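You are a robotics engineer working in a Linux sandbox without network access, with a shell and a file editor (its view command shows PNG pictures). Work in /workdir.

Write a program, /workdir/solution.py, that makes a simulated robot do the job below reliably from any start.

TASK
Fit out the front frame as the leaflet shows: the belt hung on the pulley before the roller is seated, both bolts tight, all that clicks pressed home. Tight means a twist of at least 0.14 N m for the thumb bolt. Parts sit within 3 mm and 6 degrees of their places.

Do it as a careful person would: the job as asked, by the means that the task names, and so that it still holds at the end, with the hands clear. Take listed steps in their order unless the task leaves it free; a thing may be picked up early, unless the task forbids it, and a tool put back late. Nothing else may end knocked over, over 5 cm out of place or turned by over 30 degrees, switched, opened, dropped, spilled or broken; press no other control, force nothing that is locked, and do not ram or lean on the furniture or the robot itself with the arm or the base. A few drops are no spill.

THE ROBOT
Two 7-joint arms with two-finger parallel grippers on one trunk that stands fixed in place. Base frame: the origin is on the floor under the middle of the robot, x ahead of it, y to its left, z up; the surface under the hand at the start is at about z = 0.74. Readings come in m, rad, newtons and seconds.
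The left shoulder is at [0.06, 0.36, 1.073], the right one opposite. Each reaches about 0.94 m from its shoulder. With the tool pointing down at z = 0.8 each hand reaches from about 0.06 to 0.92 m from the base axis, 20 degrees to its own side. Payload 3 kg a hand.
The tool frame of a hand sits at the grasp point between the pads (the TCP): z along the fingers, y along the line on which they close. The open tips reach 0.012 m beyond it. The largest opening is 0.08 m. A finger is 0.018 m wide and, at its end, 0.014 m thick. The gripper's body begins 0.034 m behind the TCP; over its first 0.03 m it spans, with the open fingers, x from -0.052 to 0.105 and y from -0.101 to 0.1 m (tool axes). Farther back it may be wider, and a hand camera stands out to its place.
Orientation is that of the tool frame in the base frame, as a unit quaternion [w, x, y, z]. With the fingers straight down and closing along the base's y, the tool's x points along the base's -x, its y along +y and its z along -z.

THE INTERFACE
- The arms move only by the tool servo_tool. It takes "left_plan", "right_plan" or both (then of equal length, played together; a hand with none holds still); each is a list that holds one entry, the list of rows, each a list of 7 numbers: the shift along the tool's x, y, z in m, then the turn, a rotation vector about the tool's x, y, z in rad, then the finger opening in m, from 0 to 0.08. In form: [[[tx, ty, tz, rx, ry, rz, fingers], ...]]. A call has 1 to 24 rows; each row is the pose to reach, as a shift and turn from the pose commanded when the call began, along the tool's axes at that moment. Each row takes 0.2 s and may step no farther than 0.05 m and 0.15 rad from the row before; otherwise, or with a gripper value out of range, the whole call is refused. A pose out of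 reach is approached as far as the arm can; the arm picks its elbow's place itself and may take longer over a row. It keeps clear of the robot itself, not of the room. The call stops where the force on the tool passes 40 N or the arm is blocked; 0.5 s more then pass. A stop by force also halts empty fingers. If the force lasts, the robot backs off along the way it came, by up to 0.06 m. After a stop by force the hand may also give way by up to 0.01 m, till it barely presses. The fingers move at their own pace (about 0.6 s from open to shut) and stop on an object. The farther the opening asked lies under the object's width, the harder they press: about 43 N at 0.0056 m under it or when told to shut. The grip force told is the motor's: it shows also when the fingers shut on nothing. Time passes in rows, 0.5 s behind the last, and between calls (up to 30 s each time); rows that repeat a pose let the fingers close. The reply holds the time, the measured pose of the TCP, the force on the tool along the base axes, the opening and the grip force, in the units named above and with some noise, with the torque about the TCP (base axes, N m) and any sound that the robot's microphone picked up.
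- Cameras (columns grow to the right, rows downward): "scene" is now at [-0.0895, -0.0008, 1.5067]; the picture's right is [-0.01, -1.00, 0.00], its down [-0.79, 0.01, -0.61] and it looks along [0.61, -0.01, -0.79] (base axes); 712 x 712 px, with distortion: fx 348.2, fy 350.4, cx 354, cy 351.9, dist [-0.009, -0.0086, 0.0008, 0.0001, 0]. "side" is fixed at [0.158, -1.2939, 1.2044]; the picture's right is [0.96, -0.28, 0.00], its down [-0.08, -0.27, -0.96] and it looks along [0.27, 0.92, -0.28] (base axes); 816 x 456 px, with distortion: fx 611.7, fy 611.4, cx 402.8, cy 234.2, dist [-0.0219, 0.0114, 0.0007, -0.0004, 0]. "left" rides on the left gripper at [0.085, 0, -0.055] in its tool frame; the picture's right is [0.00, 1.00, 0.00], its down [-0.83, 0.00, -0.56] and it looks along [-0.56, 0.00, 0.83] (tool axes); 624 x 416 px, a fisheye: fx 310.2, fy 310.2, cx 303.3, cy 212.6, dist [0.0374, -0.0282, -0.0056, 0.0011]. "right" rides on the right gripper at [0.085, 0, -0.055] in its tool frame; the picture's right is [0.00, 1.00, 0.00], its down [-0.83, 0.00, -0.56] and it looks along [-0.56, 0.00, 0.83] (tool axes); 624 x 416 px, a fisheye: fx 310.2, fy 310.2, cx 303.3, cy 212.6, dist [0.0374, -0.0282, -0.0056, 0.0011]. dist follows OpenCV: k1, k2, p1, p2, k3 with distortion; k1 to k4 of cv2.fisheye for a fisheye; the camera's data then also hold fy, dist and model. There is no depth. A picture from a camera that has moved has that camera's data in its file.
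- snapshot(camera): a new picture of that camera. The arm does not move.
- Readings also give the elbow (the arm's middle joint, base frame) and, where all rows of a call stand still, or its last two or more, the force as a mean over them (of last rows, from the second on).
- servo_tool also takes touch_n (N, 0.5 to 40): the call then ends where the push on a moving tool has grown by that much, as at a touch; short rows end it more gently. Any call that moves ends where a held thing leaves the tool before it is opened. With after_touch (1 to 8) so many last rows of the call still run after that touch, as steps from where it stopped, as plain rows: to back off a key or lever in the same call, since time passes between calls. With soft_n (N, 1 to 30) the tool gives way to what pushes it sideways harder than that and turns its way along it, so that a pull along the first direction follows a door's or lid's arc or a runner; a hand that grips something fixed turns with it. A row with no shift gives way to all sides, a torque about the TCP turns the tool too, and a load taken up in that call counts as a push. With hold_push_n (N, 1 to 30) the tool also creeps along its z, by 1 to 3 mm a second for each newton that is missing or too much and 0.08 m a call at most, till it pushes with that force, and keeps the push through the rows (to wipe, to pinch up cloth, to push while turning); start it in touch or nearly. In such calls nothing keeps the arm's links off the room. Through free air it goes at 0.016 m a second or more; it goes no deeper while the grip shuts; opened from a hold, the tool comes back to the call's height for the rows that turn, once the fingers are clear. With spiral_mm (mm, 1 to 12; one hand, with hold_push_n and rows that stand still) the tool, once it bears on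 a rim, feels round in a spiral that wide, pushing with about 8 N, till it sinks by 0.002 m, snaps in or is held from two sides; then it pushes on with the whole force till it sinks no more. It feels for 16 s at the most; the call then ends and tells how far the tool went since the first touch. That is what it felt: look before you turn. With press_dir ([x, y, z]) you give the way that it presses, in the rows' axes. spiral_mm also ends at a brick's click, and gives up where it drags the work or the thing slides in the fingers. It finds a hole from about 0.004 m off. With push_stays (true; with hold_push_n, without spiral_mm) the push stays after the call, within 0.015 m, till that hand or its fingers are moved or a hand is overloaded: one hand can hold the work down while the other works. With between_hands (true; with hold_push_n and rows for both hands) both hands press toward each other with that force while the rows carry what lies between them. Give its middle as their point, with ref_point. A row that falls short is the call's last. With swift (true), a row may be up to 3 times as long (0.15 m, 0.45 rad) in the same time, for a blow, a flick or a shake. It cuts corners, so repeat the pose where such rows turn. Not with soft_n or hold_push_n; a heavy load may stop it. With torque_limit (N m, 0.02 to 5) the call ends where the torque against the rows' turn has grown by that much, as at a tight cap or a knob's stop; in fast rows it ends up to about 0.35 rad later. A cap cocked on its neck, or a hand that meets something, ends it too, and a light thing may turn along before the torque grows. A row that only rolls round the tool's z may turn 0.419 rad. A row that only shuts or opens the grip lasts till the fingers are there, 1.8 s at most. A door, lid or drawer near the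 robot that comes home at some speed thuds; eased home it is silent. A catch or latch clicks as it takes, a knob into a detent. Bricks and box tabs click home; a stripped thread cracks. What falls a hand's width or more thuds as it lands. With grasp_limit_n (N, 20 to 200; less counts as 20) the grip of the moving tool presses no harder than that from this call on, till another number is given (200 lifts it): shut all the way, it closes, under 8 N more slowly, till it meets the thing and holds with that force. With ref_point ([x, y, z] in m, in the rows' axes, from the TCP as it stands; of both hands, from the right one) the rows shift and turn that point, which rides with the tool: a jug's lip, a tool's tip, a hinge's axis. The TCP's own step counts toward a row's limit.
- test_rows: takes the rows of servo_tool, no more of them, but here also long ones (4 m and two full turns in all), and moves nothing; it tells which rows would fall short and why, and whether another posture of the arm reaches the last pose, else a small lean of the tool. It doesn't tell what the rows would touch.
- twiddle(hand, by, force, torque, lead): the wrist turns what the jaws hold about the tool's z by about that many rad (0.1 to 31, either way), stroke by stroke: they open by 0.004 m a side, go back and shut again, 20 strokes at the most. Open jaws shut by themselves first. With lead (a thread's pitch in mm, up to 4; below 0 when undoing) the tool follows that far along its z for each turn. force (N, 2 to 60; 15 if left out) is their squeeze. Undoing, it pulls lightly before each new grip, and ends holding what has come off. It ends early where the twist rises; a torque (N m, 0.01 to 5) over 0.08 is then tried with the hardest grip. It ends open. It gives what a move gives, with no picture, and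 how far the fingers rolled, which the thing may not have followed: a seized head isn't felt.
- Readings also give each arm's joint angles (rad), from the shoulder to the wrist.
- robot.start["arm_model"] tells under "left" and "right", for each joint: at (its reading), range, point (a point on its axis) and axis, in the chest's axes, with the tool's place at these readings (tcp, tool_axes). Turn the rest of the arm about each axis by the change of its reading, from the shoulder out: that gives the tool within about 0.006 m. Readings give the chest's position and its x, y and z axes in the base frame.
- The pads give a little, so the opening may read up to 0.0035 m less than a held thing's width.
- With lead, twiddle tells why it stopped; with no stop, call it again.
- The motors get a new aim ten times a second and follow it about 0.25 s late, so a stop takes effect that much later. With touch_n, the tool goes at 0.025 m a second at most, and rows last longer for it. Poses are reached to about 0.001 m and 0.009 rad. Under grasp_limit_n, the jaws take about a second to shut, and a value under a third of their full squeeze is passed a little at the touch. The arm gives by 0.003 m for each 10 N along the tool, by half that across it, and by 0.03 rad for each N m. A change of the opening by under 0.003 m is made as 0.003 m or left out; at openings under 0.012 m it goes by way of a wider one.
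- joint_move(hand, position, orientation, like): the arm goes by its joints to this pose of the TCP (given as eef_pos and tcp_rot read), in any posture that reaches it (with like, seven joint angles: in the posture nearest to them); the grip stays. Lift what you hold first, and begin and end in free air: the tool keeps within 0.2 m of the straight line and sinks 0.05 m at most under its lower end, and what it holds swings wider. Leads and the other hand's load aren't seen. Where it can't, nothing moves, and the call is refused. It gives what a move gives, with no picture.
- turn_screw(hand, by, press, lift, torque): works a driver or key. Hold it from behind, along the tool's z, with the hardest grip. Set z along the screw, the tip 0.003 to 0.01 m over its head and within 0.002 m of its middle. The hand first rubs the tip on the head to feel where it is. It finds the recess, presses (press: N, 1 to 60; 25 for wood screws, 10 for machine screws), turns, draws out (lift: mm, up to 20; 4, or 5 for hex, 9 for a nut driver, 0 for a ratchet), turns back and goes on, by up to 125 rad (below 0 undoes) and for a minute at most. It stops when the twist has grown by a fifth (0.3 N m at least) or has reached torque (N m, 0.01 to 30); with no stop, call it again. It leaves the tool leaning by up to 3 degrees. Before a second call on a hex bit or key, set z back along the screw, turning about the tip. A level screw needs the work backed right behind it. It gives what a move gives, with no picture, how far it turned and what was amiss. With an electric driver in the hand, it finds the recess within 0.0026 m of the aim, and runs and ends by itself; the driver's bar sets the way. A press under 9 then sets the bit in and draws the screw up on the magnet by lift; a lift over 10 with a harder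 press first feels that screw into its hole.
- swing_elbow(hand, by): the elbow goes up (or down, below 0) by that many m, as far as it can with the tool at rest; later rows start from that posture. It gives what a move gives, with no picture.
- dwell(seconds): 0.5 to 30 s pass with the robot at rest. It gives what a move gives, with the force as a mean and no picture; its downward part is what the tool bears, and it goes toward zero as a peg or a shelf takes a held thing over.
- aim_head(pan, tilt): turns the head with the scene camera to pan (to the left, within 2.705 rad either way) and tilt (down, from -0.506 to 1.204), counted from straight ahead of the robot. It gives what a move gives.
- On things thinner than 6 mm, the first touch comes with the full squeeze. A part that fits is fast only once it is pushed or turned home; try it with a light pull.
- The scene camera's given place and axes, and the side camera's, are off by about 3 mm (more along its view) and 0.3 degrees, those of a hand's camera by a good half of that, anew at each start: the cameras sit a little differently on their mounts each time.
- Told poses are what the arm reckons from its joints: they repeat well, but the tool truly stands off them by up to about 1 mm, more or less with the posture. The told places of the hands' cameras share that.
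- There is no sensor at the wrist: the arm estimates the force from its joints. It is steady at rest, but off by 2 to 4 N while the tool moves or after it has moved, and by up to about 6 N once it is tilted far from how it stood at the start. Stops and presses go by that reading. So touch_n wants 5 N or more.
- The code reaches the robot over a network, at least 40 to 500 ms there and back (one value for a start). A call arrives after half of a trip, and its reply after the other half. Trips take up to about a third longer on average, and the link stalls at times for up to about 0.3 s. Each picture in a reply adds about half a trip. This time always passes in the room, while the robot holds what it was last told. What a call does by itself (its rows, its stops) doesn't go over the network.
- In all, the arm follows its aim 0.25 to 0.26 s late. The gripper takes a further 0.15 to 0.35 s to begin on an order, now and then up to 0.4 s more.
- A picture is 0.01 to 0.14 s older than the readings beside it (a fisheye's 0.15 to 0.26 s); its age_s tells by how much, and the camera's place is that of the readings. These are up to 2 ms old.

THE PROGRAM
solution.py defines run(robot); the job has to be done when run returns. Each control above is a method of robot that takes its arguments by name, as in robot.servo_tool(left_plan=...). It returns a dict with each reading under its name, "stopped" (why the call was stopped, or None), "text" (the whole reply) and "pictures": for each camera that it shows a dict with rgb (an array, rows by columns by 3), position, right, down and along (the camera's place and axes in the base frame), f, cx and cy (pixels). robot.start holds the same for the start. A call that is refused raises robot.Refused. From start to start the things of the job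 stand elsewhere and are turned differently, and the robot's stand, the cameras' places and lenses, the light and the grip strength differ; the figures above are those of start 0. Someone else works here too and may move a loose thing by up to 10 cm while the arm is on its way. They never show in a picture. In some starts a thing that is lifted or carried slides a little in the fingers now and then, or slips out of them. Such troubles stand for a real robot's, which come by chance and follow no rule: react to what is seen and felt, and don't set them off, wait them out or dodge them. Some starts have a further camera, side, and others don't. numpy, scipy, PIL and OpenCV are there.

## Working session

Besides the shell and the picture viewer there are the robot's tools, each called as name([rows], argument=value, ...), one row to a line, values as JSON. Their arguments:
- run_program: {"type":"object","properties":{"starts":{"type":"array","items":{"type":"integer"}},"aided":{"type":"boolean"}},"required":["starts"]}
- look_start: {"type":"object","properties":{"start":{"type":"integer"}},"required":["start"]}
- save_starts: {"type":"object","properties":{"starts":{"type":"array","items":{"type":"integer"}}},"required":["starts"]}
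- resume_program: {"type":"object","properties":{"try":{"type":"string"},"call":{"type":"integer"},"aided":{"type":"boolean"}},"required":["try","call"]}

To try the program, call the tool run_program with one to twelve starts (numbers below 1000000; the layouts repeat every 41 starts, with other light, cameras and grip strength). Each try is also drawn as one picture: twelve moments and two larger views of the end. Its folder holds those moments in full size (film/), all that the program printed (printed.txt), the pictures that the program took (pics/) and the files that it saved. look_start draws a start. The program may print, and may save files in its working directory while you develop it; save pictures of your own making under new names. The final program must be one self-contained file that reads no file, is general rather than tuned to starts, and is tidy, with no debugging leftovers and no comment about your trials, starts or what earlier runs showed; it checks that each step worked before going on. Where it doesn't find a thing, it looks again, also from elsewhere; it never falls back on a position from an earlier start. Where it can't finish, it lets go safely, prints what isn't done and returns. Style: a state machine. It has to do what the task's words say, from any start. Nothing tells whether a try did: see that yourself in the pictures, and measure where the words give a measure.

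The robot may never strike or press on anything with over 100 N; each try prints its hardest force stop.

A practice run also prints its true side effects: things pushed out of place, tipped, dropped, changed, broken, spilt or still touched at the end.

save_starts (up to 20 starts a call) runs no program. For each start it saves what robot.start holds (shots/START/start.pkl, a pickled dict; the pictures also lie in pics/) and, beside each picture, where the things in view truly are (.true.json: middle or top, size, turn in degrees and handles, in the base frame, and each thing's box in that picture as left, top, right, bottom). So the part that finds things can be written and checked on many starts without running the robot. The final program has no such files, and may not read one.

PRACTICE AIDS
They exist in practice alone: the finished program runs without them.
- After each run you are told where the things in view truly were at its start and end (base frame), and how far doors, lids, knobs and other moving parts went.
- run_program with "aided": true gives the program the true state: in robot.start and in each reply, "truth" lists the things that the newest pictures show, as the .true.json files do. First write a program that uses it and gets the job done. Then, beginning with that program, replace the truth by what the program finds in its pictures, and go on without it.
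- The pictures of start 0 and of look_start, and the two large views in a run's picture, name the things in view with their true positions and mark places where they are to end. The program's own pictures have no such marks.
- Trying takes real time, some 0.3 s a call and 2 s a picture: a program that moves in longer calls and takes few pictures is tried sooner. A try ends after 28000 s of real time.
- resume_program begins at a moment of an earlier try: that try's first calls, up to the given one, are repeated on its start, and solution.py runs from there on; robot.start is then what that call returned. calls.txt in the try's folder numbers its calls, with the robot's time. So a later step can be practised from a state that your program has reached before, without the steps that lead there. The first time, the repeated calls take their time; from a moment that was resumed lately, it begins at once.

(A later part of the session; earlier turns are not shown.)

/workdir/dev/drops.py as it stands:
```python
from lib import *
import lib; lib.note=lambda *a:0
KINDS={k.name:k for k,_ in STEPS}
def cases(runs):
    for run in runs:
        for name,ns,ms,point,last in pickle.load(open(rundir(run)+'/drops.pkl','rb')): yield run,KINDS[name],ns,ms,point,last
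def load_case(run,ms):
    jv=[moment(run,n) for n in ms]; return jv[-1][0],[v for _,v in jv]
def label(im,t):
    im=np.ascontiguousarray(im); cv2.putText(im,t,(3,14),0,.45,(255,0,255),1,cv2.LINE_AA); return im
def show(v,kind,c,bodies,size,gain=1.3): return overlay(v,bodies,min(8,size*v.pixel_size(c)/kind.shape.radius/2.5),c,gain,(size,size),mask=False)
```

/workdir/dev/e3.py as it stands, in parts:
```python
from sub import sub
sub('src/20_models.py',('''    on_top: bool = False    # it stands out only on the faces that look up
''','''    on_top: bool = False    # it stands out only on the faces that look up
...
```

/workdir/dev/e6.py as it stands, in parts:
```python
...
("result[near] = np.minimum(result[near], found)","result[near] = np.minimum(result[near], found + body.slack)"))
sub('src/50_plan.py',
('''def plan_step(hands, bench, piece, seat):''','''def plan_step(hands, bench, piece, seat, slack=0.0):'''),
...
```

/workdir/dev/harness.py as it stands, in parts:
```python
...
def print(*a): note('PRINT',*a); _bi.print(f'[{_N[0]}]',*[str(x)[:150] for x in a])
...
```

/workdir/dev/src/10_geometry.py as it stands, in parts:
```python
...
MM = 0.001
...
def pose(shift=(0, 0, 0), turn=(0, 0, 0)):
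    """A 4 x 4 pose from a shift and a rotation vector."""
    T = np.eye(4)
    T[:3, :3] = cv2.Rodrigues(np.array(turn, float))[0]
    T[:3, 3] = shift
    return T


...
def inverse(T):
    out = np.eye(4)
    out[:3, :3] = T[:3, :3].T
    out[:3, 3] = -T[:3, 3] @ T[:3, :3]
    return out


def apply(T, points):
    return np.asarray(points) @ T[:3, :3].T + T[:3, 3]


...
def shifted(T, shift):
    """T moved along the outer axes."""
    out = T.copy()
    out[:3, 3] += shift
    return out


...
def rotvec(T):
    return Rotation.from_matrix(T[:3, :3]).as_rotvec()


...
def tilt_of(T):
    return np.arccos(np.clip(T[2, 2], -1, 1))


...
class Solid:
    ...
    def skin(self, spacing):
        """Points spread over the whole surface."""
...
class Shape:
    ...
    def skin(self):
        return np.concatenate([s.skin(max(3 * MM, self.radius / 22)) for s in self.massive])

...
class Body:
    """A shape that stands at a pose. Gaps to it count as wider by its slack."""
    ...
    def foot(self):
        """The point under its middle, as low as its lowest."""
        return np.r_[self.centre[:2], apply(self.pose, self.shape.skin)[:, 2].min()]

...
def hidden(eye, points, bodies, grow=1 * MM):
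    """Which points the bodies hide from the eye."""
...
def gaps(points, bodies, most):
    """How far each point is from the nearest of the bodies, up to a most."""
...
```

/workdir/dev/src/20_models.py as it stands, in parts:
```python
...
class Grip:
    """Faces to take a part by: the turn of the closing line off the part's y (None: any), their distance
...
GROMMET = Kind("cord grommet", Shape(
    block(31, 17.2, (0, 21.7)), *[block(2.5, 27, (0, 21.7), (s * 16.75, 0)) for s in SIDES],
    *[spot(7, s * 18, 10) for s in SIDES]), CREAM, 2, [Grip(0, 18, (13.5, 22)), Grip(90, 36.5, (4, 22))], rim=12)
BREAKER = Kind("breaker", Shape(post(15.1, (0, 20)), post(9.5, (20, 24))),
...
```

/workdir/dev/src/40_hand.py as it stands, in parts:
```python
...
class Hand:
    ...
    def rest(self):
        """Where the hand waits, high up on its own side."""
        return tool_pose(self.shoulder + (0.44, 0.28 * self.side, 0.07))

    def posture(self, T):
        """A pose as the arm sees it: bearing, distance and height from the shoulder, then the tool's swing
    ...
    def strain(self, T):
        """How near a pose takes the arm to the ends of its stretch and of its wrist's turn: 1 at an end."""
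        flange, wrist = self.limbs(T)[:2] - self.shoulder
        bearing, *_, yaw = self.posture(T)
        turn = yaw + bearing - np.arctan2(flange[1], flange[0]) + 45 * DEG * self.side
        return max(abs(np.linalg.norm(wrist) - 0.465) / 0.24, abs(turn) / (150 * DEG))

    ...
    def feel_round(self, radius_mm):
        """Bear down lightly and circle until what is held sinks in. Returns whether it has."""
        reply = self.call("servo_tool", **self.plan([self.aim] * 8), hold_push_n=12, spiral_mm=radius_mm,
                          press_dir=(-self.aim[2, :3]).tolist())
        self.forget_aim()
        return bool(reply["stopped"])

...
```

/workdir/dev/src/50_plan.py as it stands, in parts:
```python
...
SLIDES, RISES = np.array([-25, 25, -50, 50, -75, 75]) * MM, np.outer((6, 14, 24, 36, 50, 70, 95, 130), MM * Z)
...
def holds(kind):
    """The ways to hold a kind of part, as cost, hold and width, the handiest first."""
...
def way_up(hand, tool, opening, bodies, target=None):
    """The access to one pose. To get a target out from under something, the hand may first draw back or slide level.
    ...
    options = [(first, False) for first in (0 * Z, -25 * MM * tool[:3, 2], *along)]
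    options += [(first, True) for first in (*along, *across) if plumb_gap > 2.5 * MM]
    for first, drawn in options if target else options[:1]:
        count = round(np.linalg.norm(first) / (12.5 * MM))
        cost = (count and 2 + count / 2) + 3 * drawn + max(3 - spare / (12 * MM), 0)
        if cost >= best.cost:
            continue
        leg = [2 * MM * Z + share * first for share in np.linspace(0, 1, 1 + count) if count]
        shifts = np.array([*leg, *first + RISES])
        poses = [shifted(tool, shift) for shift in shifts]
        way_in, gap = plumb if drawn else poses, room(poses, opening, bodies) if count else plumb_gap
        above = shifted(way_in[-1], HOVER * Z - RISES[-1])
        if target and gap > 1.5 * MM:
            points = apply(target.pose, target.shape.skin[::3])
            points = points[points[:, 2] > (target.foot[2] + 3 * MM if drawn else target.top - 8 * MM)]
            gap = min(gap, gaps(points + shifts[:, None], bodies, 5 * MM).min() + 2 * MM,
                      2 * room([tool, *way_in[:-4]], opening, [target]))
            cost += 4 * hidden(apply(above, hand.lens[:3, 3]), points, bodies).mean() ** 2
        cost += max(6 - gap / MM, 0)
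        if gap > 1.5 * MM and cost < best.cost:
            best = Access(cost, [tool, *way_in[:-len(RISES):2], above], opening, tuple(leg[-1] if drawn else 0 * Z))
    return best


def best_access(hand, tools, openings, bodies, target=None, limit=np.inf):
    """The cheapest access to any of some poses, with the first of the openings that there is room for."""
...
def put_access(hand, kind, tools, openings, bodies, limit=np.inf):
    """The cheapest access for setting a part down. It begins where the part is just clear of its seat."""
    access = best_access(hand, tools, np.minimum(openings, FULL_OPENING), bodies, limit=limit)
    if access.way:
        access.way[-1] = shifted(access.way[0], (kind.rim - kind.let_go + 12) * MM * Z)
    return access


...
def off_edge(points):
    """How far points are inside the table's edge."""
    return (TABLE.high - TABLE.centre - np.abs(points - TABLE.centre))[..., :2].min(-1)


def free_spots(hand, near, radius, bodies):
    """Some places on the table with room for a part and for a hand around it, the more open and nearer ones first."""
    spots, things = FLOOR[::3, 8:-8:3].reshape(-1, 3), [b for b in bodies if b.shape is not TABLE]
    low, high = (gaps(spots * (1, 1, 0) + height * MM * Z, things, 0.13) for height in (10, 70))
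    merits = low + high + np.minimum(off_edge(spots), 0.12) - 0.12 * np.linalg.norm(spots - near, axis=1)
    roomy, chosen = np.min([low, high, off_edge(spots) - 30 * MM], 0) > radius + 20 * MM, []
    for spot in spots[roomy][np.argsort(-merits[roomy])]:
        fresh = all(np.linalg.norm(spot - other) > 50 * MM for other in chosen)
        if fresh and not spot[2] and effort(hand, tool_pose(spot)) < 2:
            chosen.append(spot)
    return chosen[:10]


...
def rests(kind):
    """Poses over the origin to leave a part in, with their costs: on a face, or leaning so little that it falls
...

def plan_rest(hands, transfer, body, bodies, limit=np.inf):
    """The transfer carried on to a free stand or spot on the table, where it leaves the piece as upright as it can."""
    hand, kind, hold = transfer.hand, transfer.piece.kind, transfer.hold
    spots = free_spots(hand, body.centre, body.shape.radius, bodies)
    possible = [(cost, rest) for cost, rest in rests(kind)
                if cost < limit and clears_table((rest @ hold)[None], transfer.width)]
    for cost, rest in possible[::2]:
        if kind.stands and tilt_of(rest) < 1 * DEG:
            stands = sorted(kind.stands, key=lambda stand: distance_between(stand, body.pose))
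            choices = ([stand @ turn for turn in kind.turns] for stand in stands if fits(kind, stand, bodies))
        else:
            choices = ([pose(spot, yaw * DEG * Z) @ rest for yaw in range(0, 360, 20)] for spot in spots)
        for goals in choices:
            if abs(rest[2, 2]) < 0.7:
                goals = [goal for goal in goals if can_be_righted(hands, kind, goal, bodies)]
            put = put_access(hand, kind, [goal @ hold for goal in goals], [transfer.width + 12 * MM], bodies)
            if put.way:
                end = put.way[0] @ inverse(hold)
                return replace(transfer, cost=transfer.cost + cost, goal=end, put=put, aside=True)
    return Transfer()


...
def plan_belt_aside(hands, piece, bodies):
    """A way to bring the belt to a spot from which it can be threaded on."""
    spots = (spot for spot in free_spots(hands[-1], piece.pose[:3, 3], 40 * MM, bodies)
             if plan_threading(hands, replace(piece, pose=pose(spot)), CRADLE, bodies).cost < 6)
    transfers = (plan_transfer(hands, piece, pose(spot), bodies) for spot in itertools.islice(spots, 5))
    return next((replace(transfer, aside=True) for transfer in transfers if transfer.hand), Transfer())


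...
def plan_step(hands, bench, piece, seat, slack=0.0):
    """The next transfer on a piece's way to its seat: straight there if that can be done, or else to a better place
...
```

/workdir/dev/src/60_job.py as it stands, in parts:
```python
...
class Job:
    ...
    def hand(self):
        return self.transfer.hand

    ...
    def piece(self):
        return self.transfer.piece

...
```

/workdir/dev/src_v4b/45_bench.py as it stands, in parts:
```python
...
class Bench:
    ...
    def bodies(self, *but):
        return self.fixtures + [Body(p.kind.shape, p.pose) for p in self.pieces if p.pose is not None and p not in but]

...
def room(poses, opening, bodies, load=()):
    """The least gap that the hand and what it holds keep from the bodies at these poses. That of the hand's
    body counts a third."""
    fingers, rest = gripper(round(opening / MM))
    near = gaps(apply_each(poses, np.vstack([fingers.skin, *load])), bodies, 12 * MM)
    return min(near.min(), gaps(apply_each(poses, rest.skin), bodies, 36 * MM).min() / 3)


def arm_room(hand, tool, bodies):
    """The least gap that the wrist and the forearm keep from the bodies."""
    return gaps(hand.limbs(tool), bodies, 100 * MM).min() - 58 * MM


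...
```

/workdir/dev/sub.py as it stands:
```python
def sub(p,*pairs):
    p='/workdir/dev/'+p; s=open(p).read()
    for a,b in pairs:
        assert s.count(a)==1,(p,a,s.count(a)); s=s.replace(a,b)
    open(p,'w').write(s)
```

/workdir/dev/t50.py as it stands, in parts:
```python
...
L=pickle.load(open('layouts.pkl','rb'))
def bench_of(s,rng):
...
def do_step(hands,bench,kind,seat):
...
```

```bash
cd /workdir/dev; cat t50.py; diff src_v4b/40_hand.py src/40_hand.py | head -40; diff src_v4b/60_job.py src/60_job.py; grep -n "partial" src/*.py
```

```text
from drops import *
L=pickle.load(open('layouts.pkl','rb'))
def bench_of(s,rng):
    st=pickle.load(open(f'/workdir/shots/{s}/start.pkl','rb')); o,tr=shot_truth(s)
    hands=[Hand(None,sd,dict(st),pose(o)) for sd in SIDES]; bench=Bench()
    for h in hands: h.told_aim=inverse(h.base)@h.rest
    bench.fixtures.append(Body(LEAFLET_STAND,L[s][2]))
    for name,T in L[s][1]:
        k=KINDS[name]; p=[p for p in bench.pieces if p.kind is k and p.pose is None][0]
        p.pose=turned(shifted(T,rng.normal(0,.3*MM,3)*(k is not ROLLER,1,0)),rng.normal(0,DEG)*Z*(k.ways_round>1),T[:3,3])
    return hands,bench
def do_step(hands,bench,kind,seat):
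    out=''
    for _ in range(6):
        if kind is BELT: seat=hanging_belt(bench.roller.pose)
        p=min([p for p in bench.loose if p.kind is kind],key=lambda p:distance_between(p.pose,seat))
        tf=plan_step(hands,bench,p,seat)
        if not tf.hand: out+=f'XXXX{(p.pose[:2,3]/MM).round()}'; break
        out+=f'{tf.piece.kind.name[:2] if tf.piece is not p else "a"*tf.aside}{tf.cost:.0f} '
        if not tf.aside: break
        bench.lay(tf.piece,tf.goal if tilt_of(tf.goal)>.6 or tf.piece.kind.stands else pose(tf.goal[:3,3]*(1,1,0),rotvec(tf.goal)*Z))
    else: out+='LOOP'
    p.fitted=True; bench.lay(p,seat); return out.strip()
if __name__=='__main__':
  for s in (eval(sys.argv[1])):
    hands,bench=bench_of(s,np.random.default_rng(int(sys.argv[2]))); line=f'{s:2d}'; t=time.time()
    for kind,seat in STEPS:
        if kind is BELT and bench.belt.fitted: continue
        o=do_step(hands,bench,kind,seat)
        if not o.isdigit() or int(o)>7: line+=f' | {kind.name.split()[-1][:3]} {o}'
    print(line,f'| {time.time()-t:.0f}s',flush=True)
8a9
> DABS, DAB_REACH, DAB_STROKE, GOLDEN_ANGLE = 45, 2.5 * MM, 3 * MM, 137.5 * DEG
223a225,238
> 
>     def dab_round(self, tool):
>         """Dab at places ever farther round a pose until what is held sinks in. Returns whether it has.
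>         This finds a close, square-edged fit, which circling tends to skate over."""
>         for k in range(DABS):
>             level, off = self.pose[2, 3], DAB_REACH * np.sqrt(k / DABS) * np.exp(1j * k * GOLDEN_ANGLE)
>             spot = shifted(tool, (off.real, off.imag, level - tool[2, 3]))
>             over = shifted(spot, DAB_STROKE * Z)
>             way = [shifted(self.aim, (over - self.aim)[2, 3] * Z), over, over, shifted(spot, -DAB_STROKE * Z)]
>             if stopped := self.follow(self.through(way, SLOW)):
>                 raise Hindered(stopped)
>             if self.pose[2, 3] < level - DAB_STROKE / 2:
>                 return True
>         return False
312c312
<             return hand.pose[2, 3] - tool[2, 3] > min(kind.rim - 3.5, 9.5) * MM
---
>             return hand.pose[2, 3] - tool[2, 3] > (min(kind.rim, kind.ledge) - 3.5) * MM
317c317,318
<         for radius_mm in 4, 7:
---
>         searches = [partial(hand.feel_round, 4), partial(hand.dab_round, tool), partial(hand.feel_round, 7)]
>         for search in searches[kind is GROMMET:]:
323c324
<             if touched and on_rim() and not hand.feel_round(radius_mm):
---
>             if touched and on_rim() and not search():
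src/10_geometry.py:20:from functools import cache, cached_property, partial
src/60_job.py:317:        searches = [partial(hand.feel_round, 4), partial(hand.dab_round, tool), partial(hand.feel_round, 7)]
```

```bash
cd /workdir/dev; cp -r src src_v4c; cp src_v4b/40_hand.py src/40_hand.py
cat > ed.py <<'E'
from sub import sub
sub('src/10_geometry.py',(", partial",""))
sub('src/60_job.py',("""        searches = [partial(hand.feel_round, 4), partial(hand.dab_round, tool), partial(hand.feel_round, 7)]
        for search in searches[kind is GROMMET:]:
""","""        for radius_mm in 4, 7:
"""),("not search():","not hand.feel_round(radius_mm):"))
sub('src/20_models.py',(", Grip(90, 36.5, (4, 22))]","]"))
sub('src/50_plan.py',("""            points = apply(target.pose, target.shape.skin[::3])
            points = points[points[:, 2] > (target.foot[2] + 3 * MM if drawn else target.top - 8 * MM)]
            gap = min(gap, gaps(points + shifts[:, None], bodies, 5 * MM).min() + 2 * MM,
                      2 * room([tool, *way_in[:-4]], opening, [target]))
            cost += 4 * hidden(apply(above, hand.lens[:3, 3]), points, bodies).mean() ** 2
""","""            points = apply(target.pose, target.shape.skin)
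            points = points[points[:, 2] > (target.foot[2] + 3 * MM if drawn else target.top - 8 * MM)]
            passing, now = (gaps(spots, bodies, 6 * MM).min() for spots in (points + shifts[:, None], points))
            gap = min(gap, passing + np.clip(4 * MM - now, 0, 2 * MM), 2 * room([tool, *way_in[:-4]], opening, [target]))
            cost += 4 * hidden(apply(above, hand.lens[:3, 3]), points[::3], bodies).mean() ** 2
"""))
E
python ed.py; head -12 lib.py; grep -n -A8 "def skin" src/10_geometry.py; grep -n -A14 "^def gaps" src/*.py
```

```text
import glob,json,time,pickle,geo,sys
from geo import save,tile
for _f in sorted(glob.glob('/workdir/dev/src/*.py')): exec(compile(open(_f).read(),_f,'exec'))
np.set_printoptions(precision=2,suppress=True,linewidth=170)
def loadview(f):
    v=View(geo.load(f)); v.name=f; return v
def note(*a): print(*[f"{x:.2f}" if isinstance(x,(float,np.floating)) else x for x in a])
def mark(*a): pass
def p6(T): return np.round(np.r_[T[:3,3]/MM,rotvec(T)/DEG],2)
def overlay(v,bodies,k=1,crop=None,gain=1.0,size=None,mask=True,others=()):
    im=v.rgb*gain
    if mask: im=im*(0.6+0.4*v.usable[...,None])+(1-v.usable[...,None])*np.array([40,0,40])
203:    def skin(self, spacing):
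204-        """Points spread over the whole surface."""
205-        points = grid(*[np.linspace(-1, 1, max(2, int(np.ceil(2 * h / spacing)) + 1)) for h in self.half])
206-        points = points[np.abs(points).max(1) == 1]
207-        if self.axis is not None:
208-            reach = np.abs(points[:, self.across]).max(1)
209-            points[:, self.across] = unit(points[:, self.across]) * reach[:, None]
210-            points = points[reach * self.radius >= self.bore]
211-        return self.centre + points * self.half
--
259:    def skin(self):
260-        return np.concatenate([s.skin(max(3 * MM, self.radius / 22)) for s in self.massive])
261-
262-    @cached_property
263-    def rims(self):
264-        return np.concatenate([s.edges(self.radius / 3)[:, 0] for s in self.massive])
265-
266-    @cache
267-    def creases(self, spacing):
src/10_geometry.py:328:def gaps(points, bodies, most):
src/10_geometry.py-329-    """How far each point is from the nearest of the bodies, up to a most."""
src/10_geometry.py-330-    flat = points.reshape(-1, 3)
src/10_geometry.py-331-    order = np.argsort(flat[:, 1])
src/10_geometry.py-332-    xs, ys, zs = flat[order].T.copy()
src/10_geometry.py-333-    lowest, highest = flat.min(0) - most, flat.max(0) + most
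src/10_geometry.py-334-    result = np.full(len(flat), most)
src/10_geometry.py-335-    for body in bodies:
src/10_geometry.py-336-        lows, highs = body.boxes
src/10_geometry.py-337-        for k in np.flatnonzero(((lows < highest) & (highs > lowest)).all(1)):
src/10_geometry.py-338-            low, high = lows[k] - most, highs[k] + most
src/10_geometry.py-339-            a, b = np.searchsorted(ys, (low[1], high[1]))
src/10_geometry.py-340-            near = order[a:b][(zs[a:b] < high[2]) & (xs[a:b] > low[0]) & (xs[a:b] < high[0])]
src/10_geometry.py-341-            if len(near):
src/10_geometry.py-342-                found = body.shape.massive[k].distance(apply(body.back, flat[near]))
```

```bash
cd /workdir/dev; cat > ed.py <<'E'
from sub import sub
sub('src/50_plan.py',("""            passing, now = (gaps(spots, bodies, 6 * MM).min() for spots in (points + shifts[:, None], points))
            gap = min(gap, passing + np.clip(4 * MM - now, 0, 2 * MM), 2 * room([tool, *way_in[:-4]], opening, [target]))
""","""            path = np.array([*leg, *first + np.outer(range(6, 110, 8), MM * Z)])
            allowance = np.clip(4 * MM - gaps(points, bodies, 4 * MM).min(), 0, 2 * MM)
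            gap = min(gap, gaps(points + path[:, None], bodies, 6 * MM).min() + allowance,
                      2 * room([tool, *way_in[:-4]], opening, [target]))
"""),("""        shifts = np.array([*leg, *first + RISES])
        poses = [shifted(tool, shift) for shift in shifts]
""","""        poses = [shifted(tool, shift) for shift in (*leg, *first + RISES)]
"""))
E
python ed.py; export OMP_NUM_THREADS=1; (timeout 560 python t50.py "[7,13,5]+list(range(0,41,2))" 1 > /tmp/a.txt 2>&1 &  timeout 560 python t50.py "[s for s in range(1,41,2) if s not in (7,13,5)]" 1 > /tmp/b.txt 2>&1; wait); sort -n /tmp/a.txt /tmp/b.txt | cut -c1-170
```

```text
                                             ~^^^
                                             ~^^^
                ~~~~~~~~^^^^^^^^^^^^^^^^^^^^^^^^^^^^^^^^^^^^^^^^^^^
                ~~~~~~~~^^^^^^^^^^^^^^^^^^^^^^^^^^^^^^^^^^^^^^^^^^^
    bench.fixtures.append(Body(LEAFLET_STAND,L[s][2]))
    bench.fixtures.append(Body(LEAFLET_STAND,L[s][2]))
    hands,bench=bench_of(s,np.random.default_rng(int(sys.argv[2]))); line=f'{s:2d}'; t=time.time()
    hands,bench=bench_of(s,np.random.default_rng(int(sys.argv[2]))); line=f'{s:2d}'; t=time.time()
  File "/workdir/dev/t50.py", line 26, in <module>
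  File "/workdir/dev/t50.py", line 26, in <module>
  File "/workdir/dev/t50.py", line 7, in bench_of
  File "/workdir/dev/t50.py", line 7, in bench_of
KeyError: 0
KeyError: 39
Traceback (most recent call last):
Traceback (most recent call last):
11 | bre ro0 a12 0 | gro a6 2 | swi 14 | hoo a7 2 | bel ro0 0 | bum a19 1 | cus 13 | 73s
13 | gro a8 1 | hoo 10 | hoo 13 | 32s
15 | gro ro0 a9 5 | swi a18 1 | bel ro0 0 | 35s
17 | cus 8 | 20s
19 | bre ro0 a22 0 | gro a6 1 | bel ro0 1 | 38s
21 | bre ro0 a13 0 | swi ro0 a10 0 | hoo a5 1 | bel ro0 1 | 48s
23 | mod 8 | 10s
25 | swi a23 1 | 18s
27 | gro a5 a3 a3 a3 a3 a3 LOOP | cus 9 | 43s
29 | gro a13 2 | swi 10 | hoo a5 0 | 26s
31 | gro 11 | swi a21 6 | hoo a4 1 | 19s
33 | sen 8 | bre ro0 11 | gro ro0 8 | swi a3 2 | bel ro0 1 | cus 9 | 58s
35 | sen 13 | hoo 10 | 15s
37 | gro ro0 a9 1 | hoo XXXX[110.  87.] | bel ro0 1 | 35s
```

```bash
cd /workdir/dev; export OMP_NUM_THREADS=1; (timeout 560 python t50.py "list(range(2,39,2))" 1 > /tmp/a.txt 2>&1 &) ; cat > t72.py <<'E'
from t50 import *
seat=[s for k,s in STEPS if k is GROMMET][0]
for s in sorted(L):
    hands,bench=bench_of(s,np.random.default_rng(1)); bodies=bench.bodies()
    res=[]
    for cost,hold,width in holds(GROMMET):
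        for h in hands:
            put=put_access(h,GROMMET,[seat@t@hold for t in GROMMET.turns],[width+7*MM,width+4*MM],bodies)
            if put.way: res.append((h.name[0],round(p6(hold@DOWN)[4]),round(put.cost)))
    if len(res)<25: print(s,len(res),sorted(set(res))[:20],p6(L[s][2]),(hands[0].base[:3,3]/MM).round())
    if s==27:
      for cost,hold,width in holds(GROMMET)[:14]:
        for h in hands:
            for t in GROMMET.turns:
                T=seat@t@hold
                if h.strain(T)<1.3: print(h.name,p6(hold@DOWN)[[0,2,4]],round(h.posture(T)[-1]/DEG),'strain %.2f %.2f'%(h.strain(T),h.strain(shifted(T,(.13-T[2,3])*Z))),'room %.1f %.1f arm %.0f'%(room([T],width+4*MM,bodies)/MM,room([shifted(T,r) for r in RISES],width+4*MM,bodies)/MM,arm_room(h,T,bodies)/MM))
E
python t72.py
```

```text
left [-0.  25.5 -0. ] 25 strain 0.88 0.87 room 2.0 8.0 arm 42
left [-0.  25.5 -0. ] -155 strain 0.88 0.87 room 2.0 8.0 arm 42
right [-0.  25.5 -0. ] -30 strain 1.01 1.01 room 2.0 8.0 arm 42
right [-0.  25.5 -0. ] 150 strain 1.01 1.01 room 2.0 8.0 arm 42
left [ 0.52 26.88 10.  ] 25 strain 1.02 1.02 room 2.0 8.0 arm 42
left [ 0.52 26.88 10.  ] -155 strain 0.75 0.74 room 2.0 8.0 arm 42
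right [ 0.52 26.88 10.  ] -30 strain 1.15 1.15 room 2.0 8.0 arm 42
right [ 0.52 26.88 10.  ] 150 strain 0.89 0.88 room 2.0 8.0 arm 42
left [ -0.52  26.88 -10.  ] 25 strain 0.75 0.74 room 2.0 8.0 arm 42
left [ -0.52  26.88 -10.  ] -155 strain 1.02 1.02 room 2.0 8.0 arm 42
right [ -0.52  26.88 -10.  ] -30 strain 0.89 0.88 room 2.0 8.0 arm 42
right [ -0.52  26.88 -10.  ] 150 strain 1.15 1.15 room 2.0 8.0 arm 42
left [ 1.03 27.85 20.  ] 25 strain 1.17 1.17 room 2.0 8.0 arm 34
left [ 1.03 27.85 20.  ] -155 strain 0.72 0.72 room 2.0 8.0 arm 42
right [ 1.03 27.85 20.  ] -30 strain 1.29 1.29 room 2.0 8.0 arm 42
right [ 1.03 27.85 20.  ] 150 strain 0.79 0.77 room 2.0 8.0 arm 42
left [ -1.03  27.85 -20.  ] 25 strain 0.64 0.63 room 2.0 8.0 arm 42
left [ -1.03  27.85 -20.  ] -155 strain 1.17 1.17 room 2.0 4.0 arm 34
right [ -1.03  27.85 -20.  ] -30 strain 0.79 0.77 room 2.0 8.0 arm 42
right [ -1.03  27.85 -20.  ] 150 strain 1.29 1.29 room 2.0 4.0 arm 42
left [ -1.41  28.32 -28.  ] 25 strain 0.57 0.55 room 2.0 8.0 arm 42
left [ -1.41  28.32 -28.  ] -155 strain 1.29 1.29 room 0.3 1.3 arm 3
right [ -1.41  28.32 -28.  ] -30 strain 0.72 0.70 room 2.0 8.0 arm 42
left [ 1.5  28.39 30.  ] -155 strain 0.71 0.71 room 2.0 8.0 arm 42
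right [ 1.5  28.39 30.  ] 150 strain 0.70 0.68 room 2.0 8.0 arm 42
left [ -1.72  28.49 -35.  ] 25 strain 0.53 0.50 room 2.0 8.0 arm 42
right [ -1.72  28.49 -35.  ] -30 strain 0.67 0.64 room 2.0 8.0 arm 42
left [ 5.52 26.88 10.  ] 25 strain 1.04 1.04 room 2.0 8.0 arm 42
left [ 5.52 26.88 10.  ] -155 strain 0.73 0.72 room 2.0 8.0 arm 42
right [ 5.52 26.88 10.  ] -30 strain 1.17 1.16 room 2.0 8.0 arm 42
right [ 5.52 26.88 10.  ] 150 strain 0.87 0.86 room 2.0 8.0 arm 42
left [ -5.52  26.88 -10.  ] 25 strain 0.73 0.72 room 2.0 8.0 arm 42
left [ -5.52  26.88 -10.  ] -155 strain 1.04 1.04 room 2.0 6.7 arm 42
right [ -5.52  26.88 -10.  ] -30 strain 0.87 0.86 room 2.0 8.0 arm 42
right [ -5.52  26.88 -10.  ] 150 strain 1.17 1.16 room 2.0 6.7 arm 42
left [ 1.93 28.48 40.  ] -155 strain 0.70 0.70 room 2.0 8.0 arm 42
right [ 1.93 28.48 40.  ] 150 strain 0.66 0.66 room 2.0 8.0 arm 32
left [ -2.01  28.44 -42.  ] 25 strain 0.50 0.50 room 2.0 6.4 arm 42
right [ -2.01  28.44 -42.  ] -30 strain 0.64 0.60 room 2.0 6.4 arm 23
left [ 6.03 27.85 20.  ] 25 strain 1.19 1.19 room 2.0 8.0 arm 30
left [ 6.03 27.85 20.  ] -155 strain 0.71 0.71 room 2.0 8.0 arm 42
right [ 6.03 27.85 20.  ] 150 strain 0.77 0.75 room 2.0 8.0 arm 42
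left [ -6.03  27.85 -20.  ] 25 strain 0.63 0.61 room 2.0 8.0 arm 42
left [ -6.03  27.85 -20.  ] -155 strain 1.19 1.19 room 1.5 2.5 arm 30
right [ -6.03  27.85 -20.  ] -30 strain 0.77 0.75 room 2.0 8.0 arm 42
```

```bash
cd /workdir/dev; export OMP_NUM_THREADS=1; cat > t72.py <<'E'
from t50 import *
hands,bench=bench_of(27,np.random.default_rng(1))
for kind,seat in STEPS:
    if kind is GROMMET: break
    do_step(hands,bench,kind,seat)
p=[p for p in bench.loose if p.kind is kind][0]
for i in range(3):
    tf=plan_step(hands,bench,p,seat); print(tf.hand.name,p6(p.pose),p6(tf.hold@DOWN),tf.width,p6(tf.goal))
    bench.lay(tf.piece,tf.goal if tilt_of(tf.goal)>.6 or tf.piece.kind.stands else pose(tf.goal[:3,3]*(1,1,0),rotvec(tf.goal)*Z))
bodies=bench.bodies(p)
for cost,hold,width in holds(GROMMET)[:2]:
    for h in hands:
        for t in GROMMET.turns:
            T=p.pose@t@hold
            print(h.name,round(h.posture(T)[-1]/DEG),'strain %.2f'%h.strain(T),'room %.1f %.1f arm %.0f'%(room([T],width+6*MM,bodies)/MM,room([shifted(T,r) for r in RISES],width+6*MM,bodies)/MM,arm_room(h,T,bodies)/MM),room([T],width+6*MM,[Body(GROMMET.shape,p.pose)])/MM,way_up(h,T,width+12*MM,bodies,Body(GROMMET.shape,p.pose)).cost,put_access(h,GROMMET,[seat@t@hold],[width+7*MM,width+4*MM],bodies).cost)
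print([(n,p6(T)[:3]) for n,T in L[27][1]])
E
python t72.py
```

```text
right [-205.76  223.18    0.02    0.01    0.     72.51] [  0.     0.4   17.55 -23.51  23.51  87.75] 0.036000000000000004 [ -87.   87.    0.    0.   -0. -100.]
left [ -87.   87.    0.   -0.   -0. -100.] [  0.     2.05  16.49 -15.69  15.69  89.  ] 0.036000000000000004 [ -87.   87.    0.    0.    0. -100.]
left [ -87.   87.    0.   -0.   -0. -100.] [  0.     2.05  16.49 -15.69  15.69  89.  ] 0.036000000000000004 [ -87.   87.    0.    0.    0. -100.]
left -75 strain 0.20 room -6.9 -6.8 arm 42 3.399999999999983 inf 1.0924286632422548
left 105 strain 1.00 room -6.9 -6.8 arm 42 3.399999999999983 inf 1.4306493329027616
right 216 strain 1.14 room -6.9 -6.8 arm 42 3.399999999999983 inf inf
right 36 strain 0.63 room -6.9 -6.8 arm 42 3.399999999999983 inf inf
left -75 strain 0.17 room -6.4 -6.6 arm 42 3.399999999999983 inf inf
left 105 strain 0.98 room -6.7 -6.8 arm 42 3.399999999999983 inf 0.6402618281484733
right 216 strain 1.15 room -6.4 -6.6 arm 42 3.399999999999983 inf inf
right 36 strain 0.75 room -6.7 -6.8 arm 42 3.399999999999983 inf 1.526853028063178
[('power module', array([-190.42,  373.78,    0.15])), ('capacitor', array([-115.38,  423.06,    0.05])), ('motor pad', array([170.34, 344.96,   0.06])), ('motor pad', array([ 118.81, -394.94,   -0.06])), ('sensor', array([-144.73, -295.14,    0.07])), ('breaker', array([-202.87, -262.37,   -0.03])), ('cord grommet', array([-204.94,  223.74,    0.02])), ('switch', array([-173.02,  281.85,    0.15])), ('wheel', array([-59.57, 405.18,   4.28])), ('wheel', array([ -60.31, -404.36,    4.34])), ('hood', array([ -55.64, -338.32,    0.11])), ('hood', array([-57.07, 323.87,   0.09])), ('thumb bolt', array([ 25.39, 405.17,   2.69])), ('thumb bolt', array([  24.66, -405.12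,    2.71])), ('bumper', array([ 139.99, -325.68,    0.13])), ('cushion', array([ -43.08, -282.07,    0.05])), ('bumper', array([ 84.54, 327.44,   0.07])), ('cushion', array([  8.6 , 271.83,   0.04])), ('belt', array([-179.03, -376.24,    0.07])), ('roller', array([-187.  ,    0.43,   73.  ]))]
```

```bash
cd /workdir/dev; export OMP_NUM_THREADS=1; sleep 200; cat /tmp/a.txt; cat > ed.py <<'E'
from sub import sub
sub('src/50_plan.py',('''def plan_rest(''','''def can_be_taken(hands, kind, place, bodies):
    """Whether a hand can take a part that stands upright in the handiest way."""
    _, hold, width = holds(kind)[0]
    tools = [place @ turn @ hold for turn in kind.turns]
    return any(best_access(hand, tools, [width + 6 * MM], bodies).cost < 5 for hand in hands)


def plan_rest('''),('''goal, bodies)]
            put = put_access(''','''goal, bodies)]
            elif rest[2, 2] > 0 and not kind.stands:
                goals = [goal for goal in goals if can_be_taken(hands, kind, goal @ inverse(rest), bodies)]
            put = put_access('''))
E
python ed.py; grep -n -A6 "^def resting" src/*.py; grep -n -A3 "^BELT = " src/20_models.py; cat > t73.py <<'E'
from t50 import *
hands,bench=bench_of(27,np.random.default_rng(1))
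for k in KINDS.values():
    sp=free_spots(hands[0],np.array([0,.3,0]),k.shape.radius,bench.bodies()); t=time.time()
    print(k.name,[sum(can_be_taken(hands,k,pose(s,y*DEG*Z),bench.bodies()) for y in range(0,360,20)) for s in sp[:4]],p6(rests(k)[0][1]),round(time.time()-t,1))
E
python t73.py; python t50.py "[27,7]" 1
```

```text
 2 | swi ro0 12 | hoo 14 | bel ro0 0 | cus 16 | 38s
 4 | swi a9 1 | cus 12 | cus 18 | 39s
 6 | swi ro0 a10 1 | bel ro0 0 | 21s
 8 | gro a7 2 | 24s
10 | swi ro0 a5 0 | bel ro0 0 | cus 19 | 29s
12 | bre ro0 a19 0 | gro ro0 4 | bel ro0 1 | cus 16 | 40s
14 | bum 15 | 22s
16 | sen a8 2 | hoo 11 | 22s
18 | gro a9 3 | hoo 9 | bum 11 | 32s
src/35_find.py:26:def resting(shape, attitude):
src/35_find.py-27-    """The pose in which a shape, turned so, rests on the origin."""
src/35_find.py-28-    return shifted(attitude, -Body(shape, attitude).foot)
src/35_find.py-29-
src/35_find.py-30-
src/35_find.py-31-def find_frame(view):
src/35_find.py-32-    """The pose of the bench axes in the base axes, roughly: a dark U with a light table in and around it."""
147:BELT = Kind("belt", Shape(post(99.7, (0, 9.4), bore=93)), BLACK, 0, [Grip(0, 3.3, (2, 9), 48.2)], rim=5, ways_over=2)
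148-CRADLE, ROLLER_SEAT = at_mm(-187, 0, 73), at_mm(-60, 0, 74)
149-ROLLER = Kind("roller", Shape(
150-    drum(42, (-180, 180), painted=False), drum(32, (-183, 183), painted=False, sharp=False),
power module [] [0. 0. 0. 0. 0. 0.] 0.0
capacitor [18, 18, 18, 18] [0. 0. 0. 0. 0. 0.] 2.8
motor pad [18, 18, 18, 18] [0. 0. 0. 0. 0. 0.] 3.1
sensor [6, 6, 6, 18] [0. 0. 0. 0. 0. 0.] 0.6
breaker [18, 18, 18, 18] [0. 0. 0. 0. 0. 0.] 3.0
cord grommet [6, 6, 6, 10] [0. 0. 0. 0. 0. 0.] 0.6
switch [6, 6, 6, 8] [0. 0. 0. 0. 0. 0.] 0.6
wheel [6, 6, 6, 6] [ 0.    0.   -0.24  0.    0.    0.  ] 0.6
hood [8, 8, 8, 6] [0. 0. 0. 0. 0. 0.] 0.6
belt [] [0. 0. 0. 0. 0. 0.] 0.0
roller [] [ 0.    0.   35.64  0.    0.    0.  ] 0.0
thumb bolt [18, 18, 18, 18] [0. 0. 0. 0. 0. 0.] 2.4
bumper [18, 18, 18, 18] [0. 0. 0. 0. 0. 0.] 3.1
cushion [18, 18, 18, 18] [0. 0. 0. 0. 0. 0.] 3.1
27 | gro a5 3 | cus 9 | 43s
 7 | sen 8 | bre a22 1 | gro a11 2 | swi a10 1 | 52s
```

```bash
cd /workdir/dev; export OMP_NUM_THREADS=1; cat > ed.py <<'E'
from sub import sub
sub('src/50_plan.py',("elif rest[2, 2] > 0 and not kind.stands:","elif rest[2, 2] > 0 and kind.ways_round and not kind.stands:"))
E
python ed.py; cat > t73.py <<'E'
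from t50 import *
out=[]
for s in sorted(L):
    hands,bench=bench_of(s,np.random.default_rng(1))
    p=[p for p in bench.loose if p.kind is MODULE][0]
    out.append((s,*[len(free_spots(h,np.array([0,.3,0]),MODULE.shape.radius,bench.bodies(p))) for h in hands]))
print(MODULE.shape.radius,MODULE.shape.high,out)
E
python t73.py; sleep 120; tail -n +10 /tmp/a.txt
```

```text
0.06272043128040496 [0.03 0.06 0.03] [(1, 0, 10), (2, 5, 0), (3, 1, 6), (4, 6, 2), (5, 3, 4), (6, 0, 6), (7, 1, 6), (8, 1, 7), (9, 0, 7), (10, 0, 5), (11, 0, 6), (12, 0, 6), (13, 0, 2), (14, 0, 10), (15, 1, 5), (16, 3, 3), (17, 4, 2), (18, 1, 0), (19, 4, 2), (20, 0, 5), (21, 0, 4), (22, 0, 3), (23, 1, 3), (24, 0, 7), (25, 5, 1), (26, 0, 6), (27, 0, 0), (28, 0, 6), (29, 2, 7), (30, 0, 7), (31, 0, 6), (32, 0, 0), (33, 0, 0), (34, 0, 1), (35, 0, 8), (36, 2, 6), (37, 0, 6)]
20 | bre ro0 a12 0 | gro ro0 7 | bel ro0 0 | cus a9 2 | 43s
22 | swi a9 3 | cus 12 | 30s
24 | swi 18 | hoo 8 | cus a9 2 | 23s
26 | gro ro0 a12 1 | bel ro0 1 | bum 10 | 47s
28 | sen 8 | bre ro0 a23 0 | swi ro0 a5 1 | bel ro0 0 | 40s
30 | swi ro0 a8 0 | hoo 11 | bel ro0 0 | 29s
32 | swi 14 | 19s
34 | swi a10 1 | hoo 10 | 21s
```

```bash
cd /workdir/dev; export OMP_NUM_THREADS=1; cat > ed.py <<'E'
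from sub import sub
sub('src/50_plan.py',("""    roomy, chosen = np.min([low, high, off_edge(spots) - 30 * MM], 0) > radius + 20 * MM, []
""","""    needed = np.clip(60 * MM, radius + 5 * MM, radius + 20 * MM)
    roomy, chosen = np.min([low, high, off_edge(spots) - 30 * MM], 0) > needed, []
"""),("piece.pose[:3, 3], 40 * MM, bodies)","piece.pose[:3, 3], BELT.shape.radius, bodies)"))
E
python ed.py; python t50.py "[23]" 2; tail -n 2 /tmp/a.txt; python build.py final; cp -r src src_v5a; cp ../solution.py final_v2.py; awk 'length>120' ../solution.py; grep -n -E "DBG|note\(|dbg|mark\(" ../solution.py; python -m pyflakes ../solution.py 2>&1 | head; sed -n 1,32p ../solution.py
```

```text
23 | 11s
                                             ~^^^
KeyError: 38
2518 lines
python3.13: No module named pyflakes
"""Fit out the front frame as its leaflet shows.

The frame and the parts are described as boxes and cylinders, and found by matching the edges and colours of those
shapes in the pictures of the head's and the hands' cameras. A planner picks a hand and a grasp for each part; one that
is hard to get at or has fallen over is first set down where it stands free. The state machine Job, at the end of this
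file, works through the leaflet's STEPS:

    ORIENT > SEARCH > CHOOSE > APPROACH > GRASP > CARRY > LOWER > RELEASE > PRESS > ADVANCE > CHOOSE ... > FINISH

The belt goes by THREAD or REHANG, a bolt by TIGHTEN, and the roller by SLIDE where it is in the way. A step is done
once its click is heard, its depth or twist is felt or, for belt and roller, its place is seen (INSPECT). Whatever goes
amiss leads to RECOVER, and from there to a new look (EXAMINE, SEARCH) and another attempt.
"""
import itertools
from collections import Counter
from contextlib import suppress
from copy import copy
from dataclasses import dataclass, replace
from enum import Enum, auto
from functools import cache, cached_property
from operator import attrgetter, itemgetter

import cv2
import numpy as np
from scipy.ndimage import maximum_filter1d
from scipy.signal import argrelextrema
from scipy.spatial.transform import Rotation

MM = 0.001
DEG = np.pi / 180
X, Y, Z = np.eye(3)
ORIGIN = np.eye(4)
```

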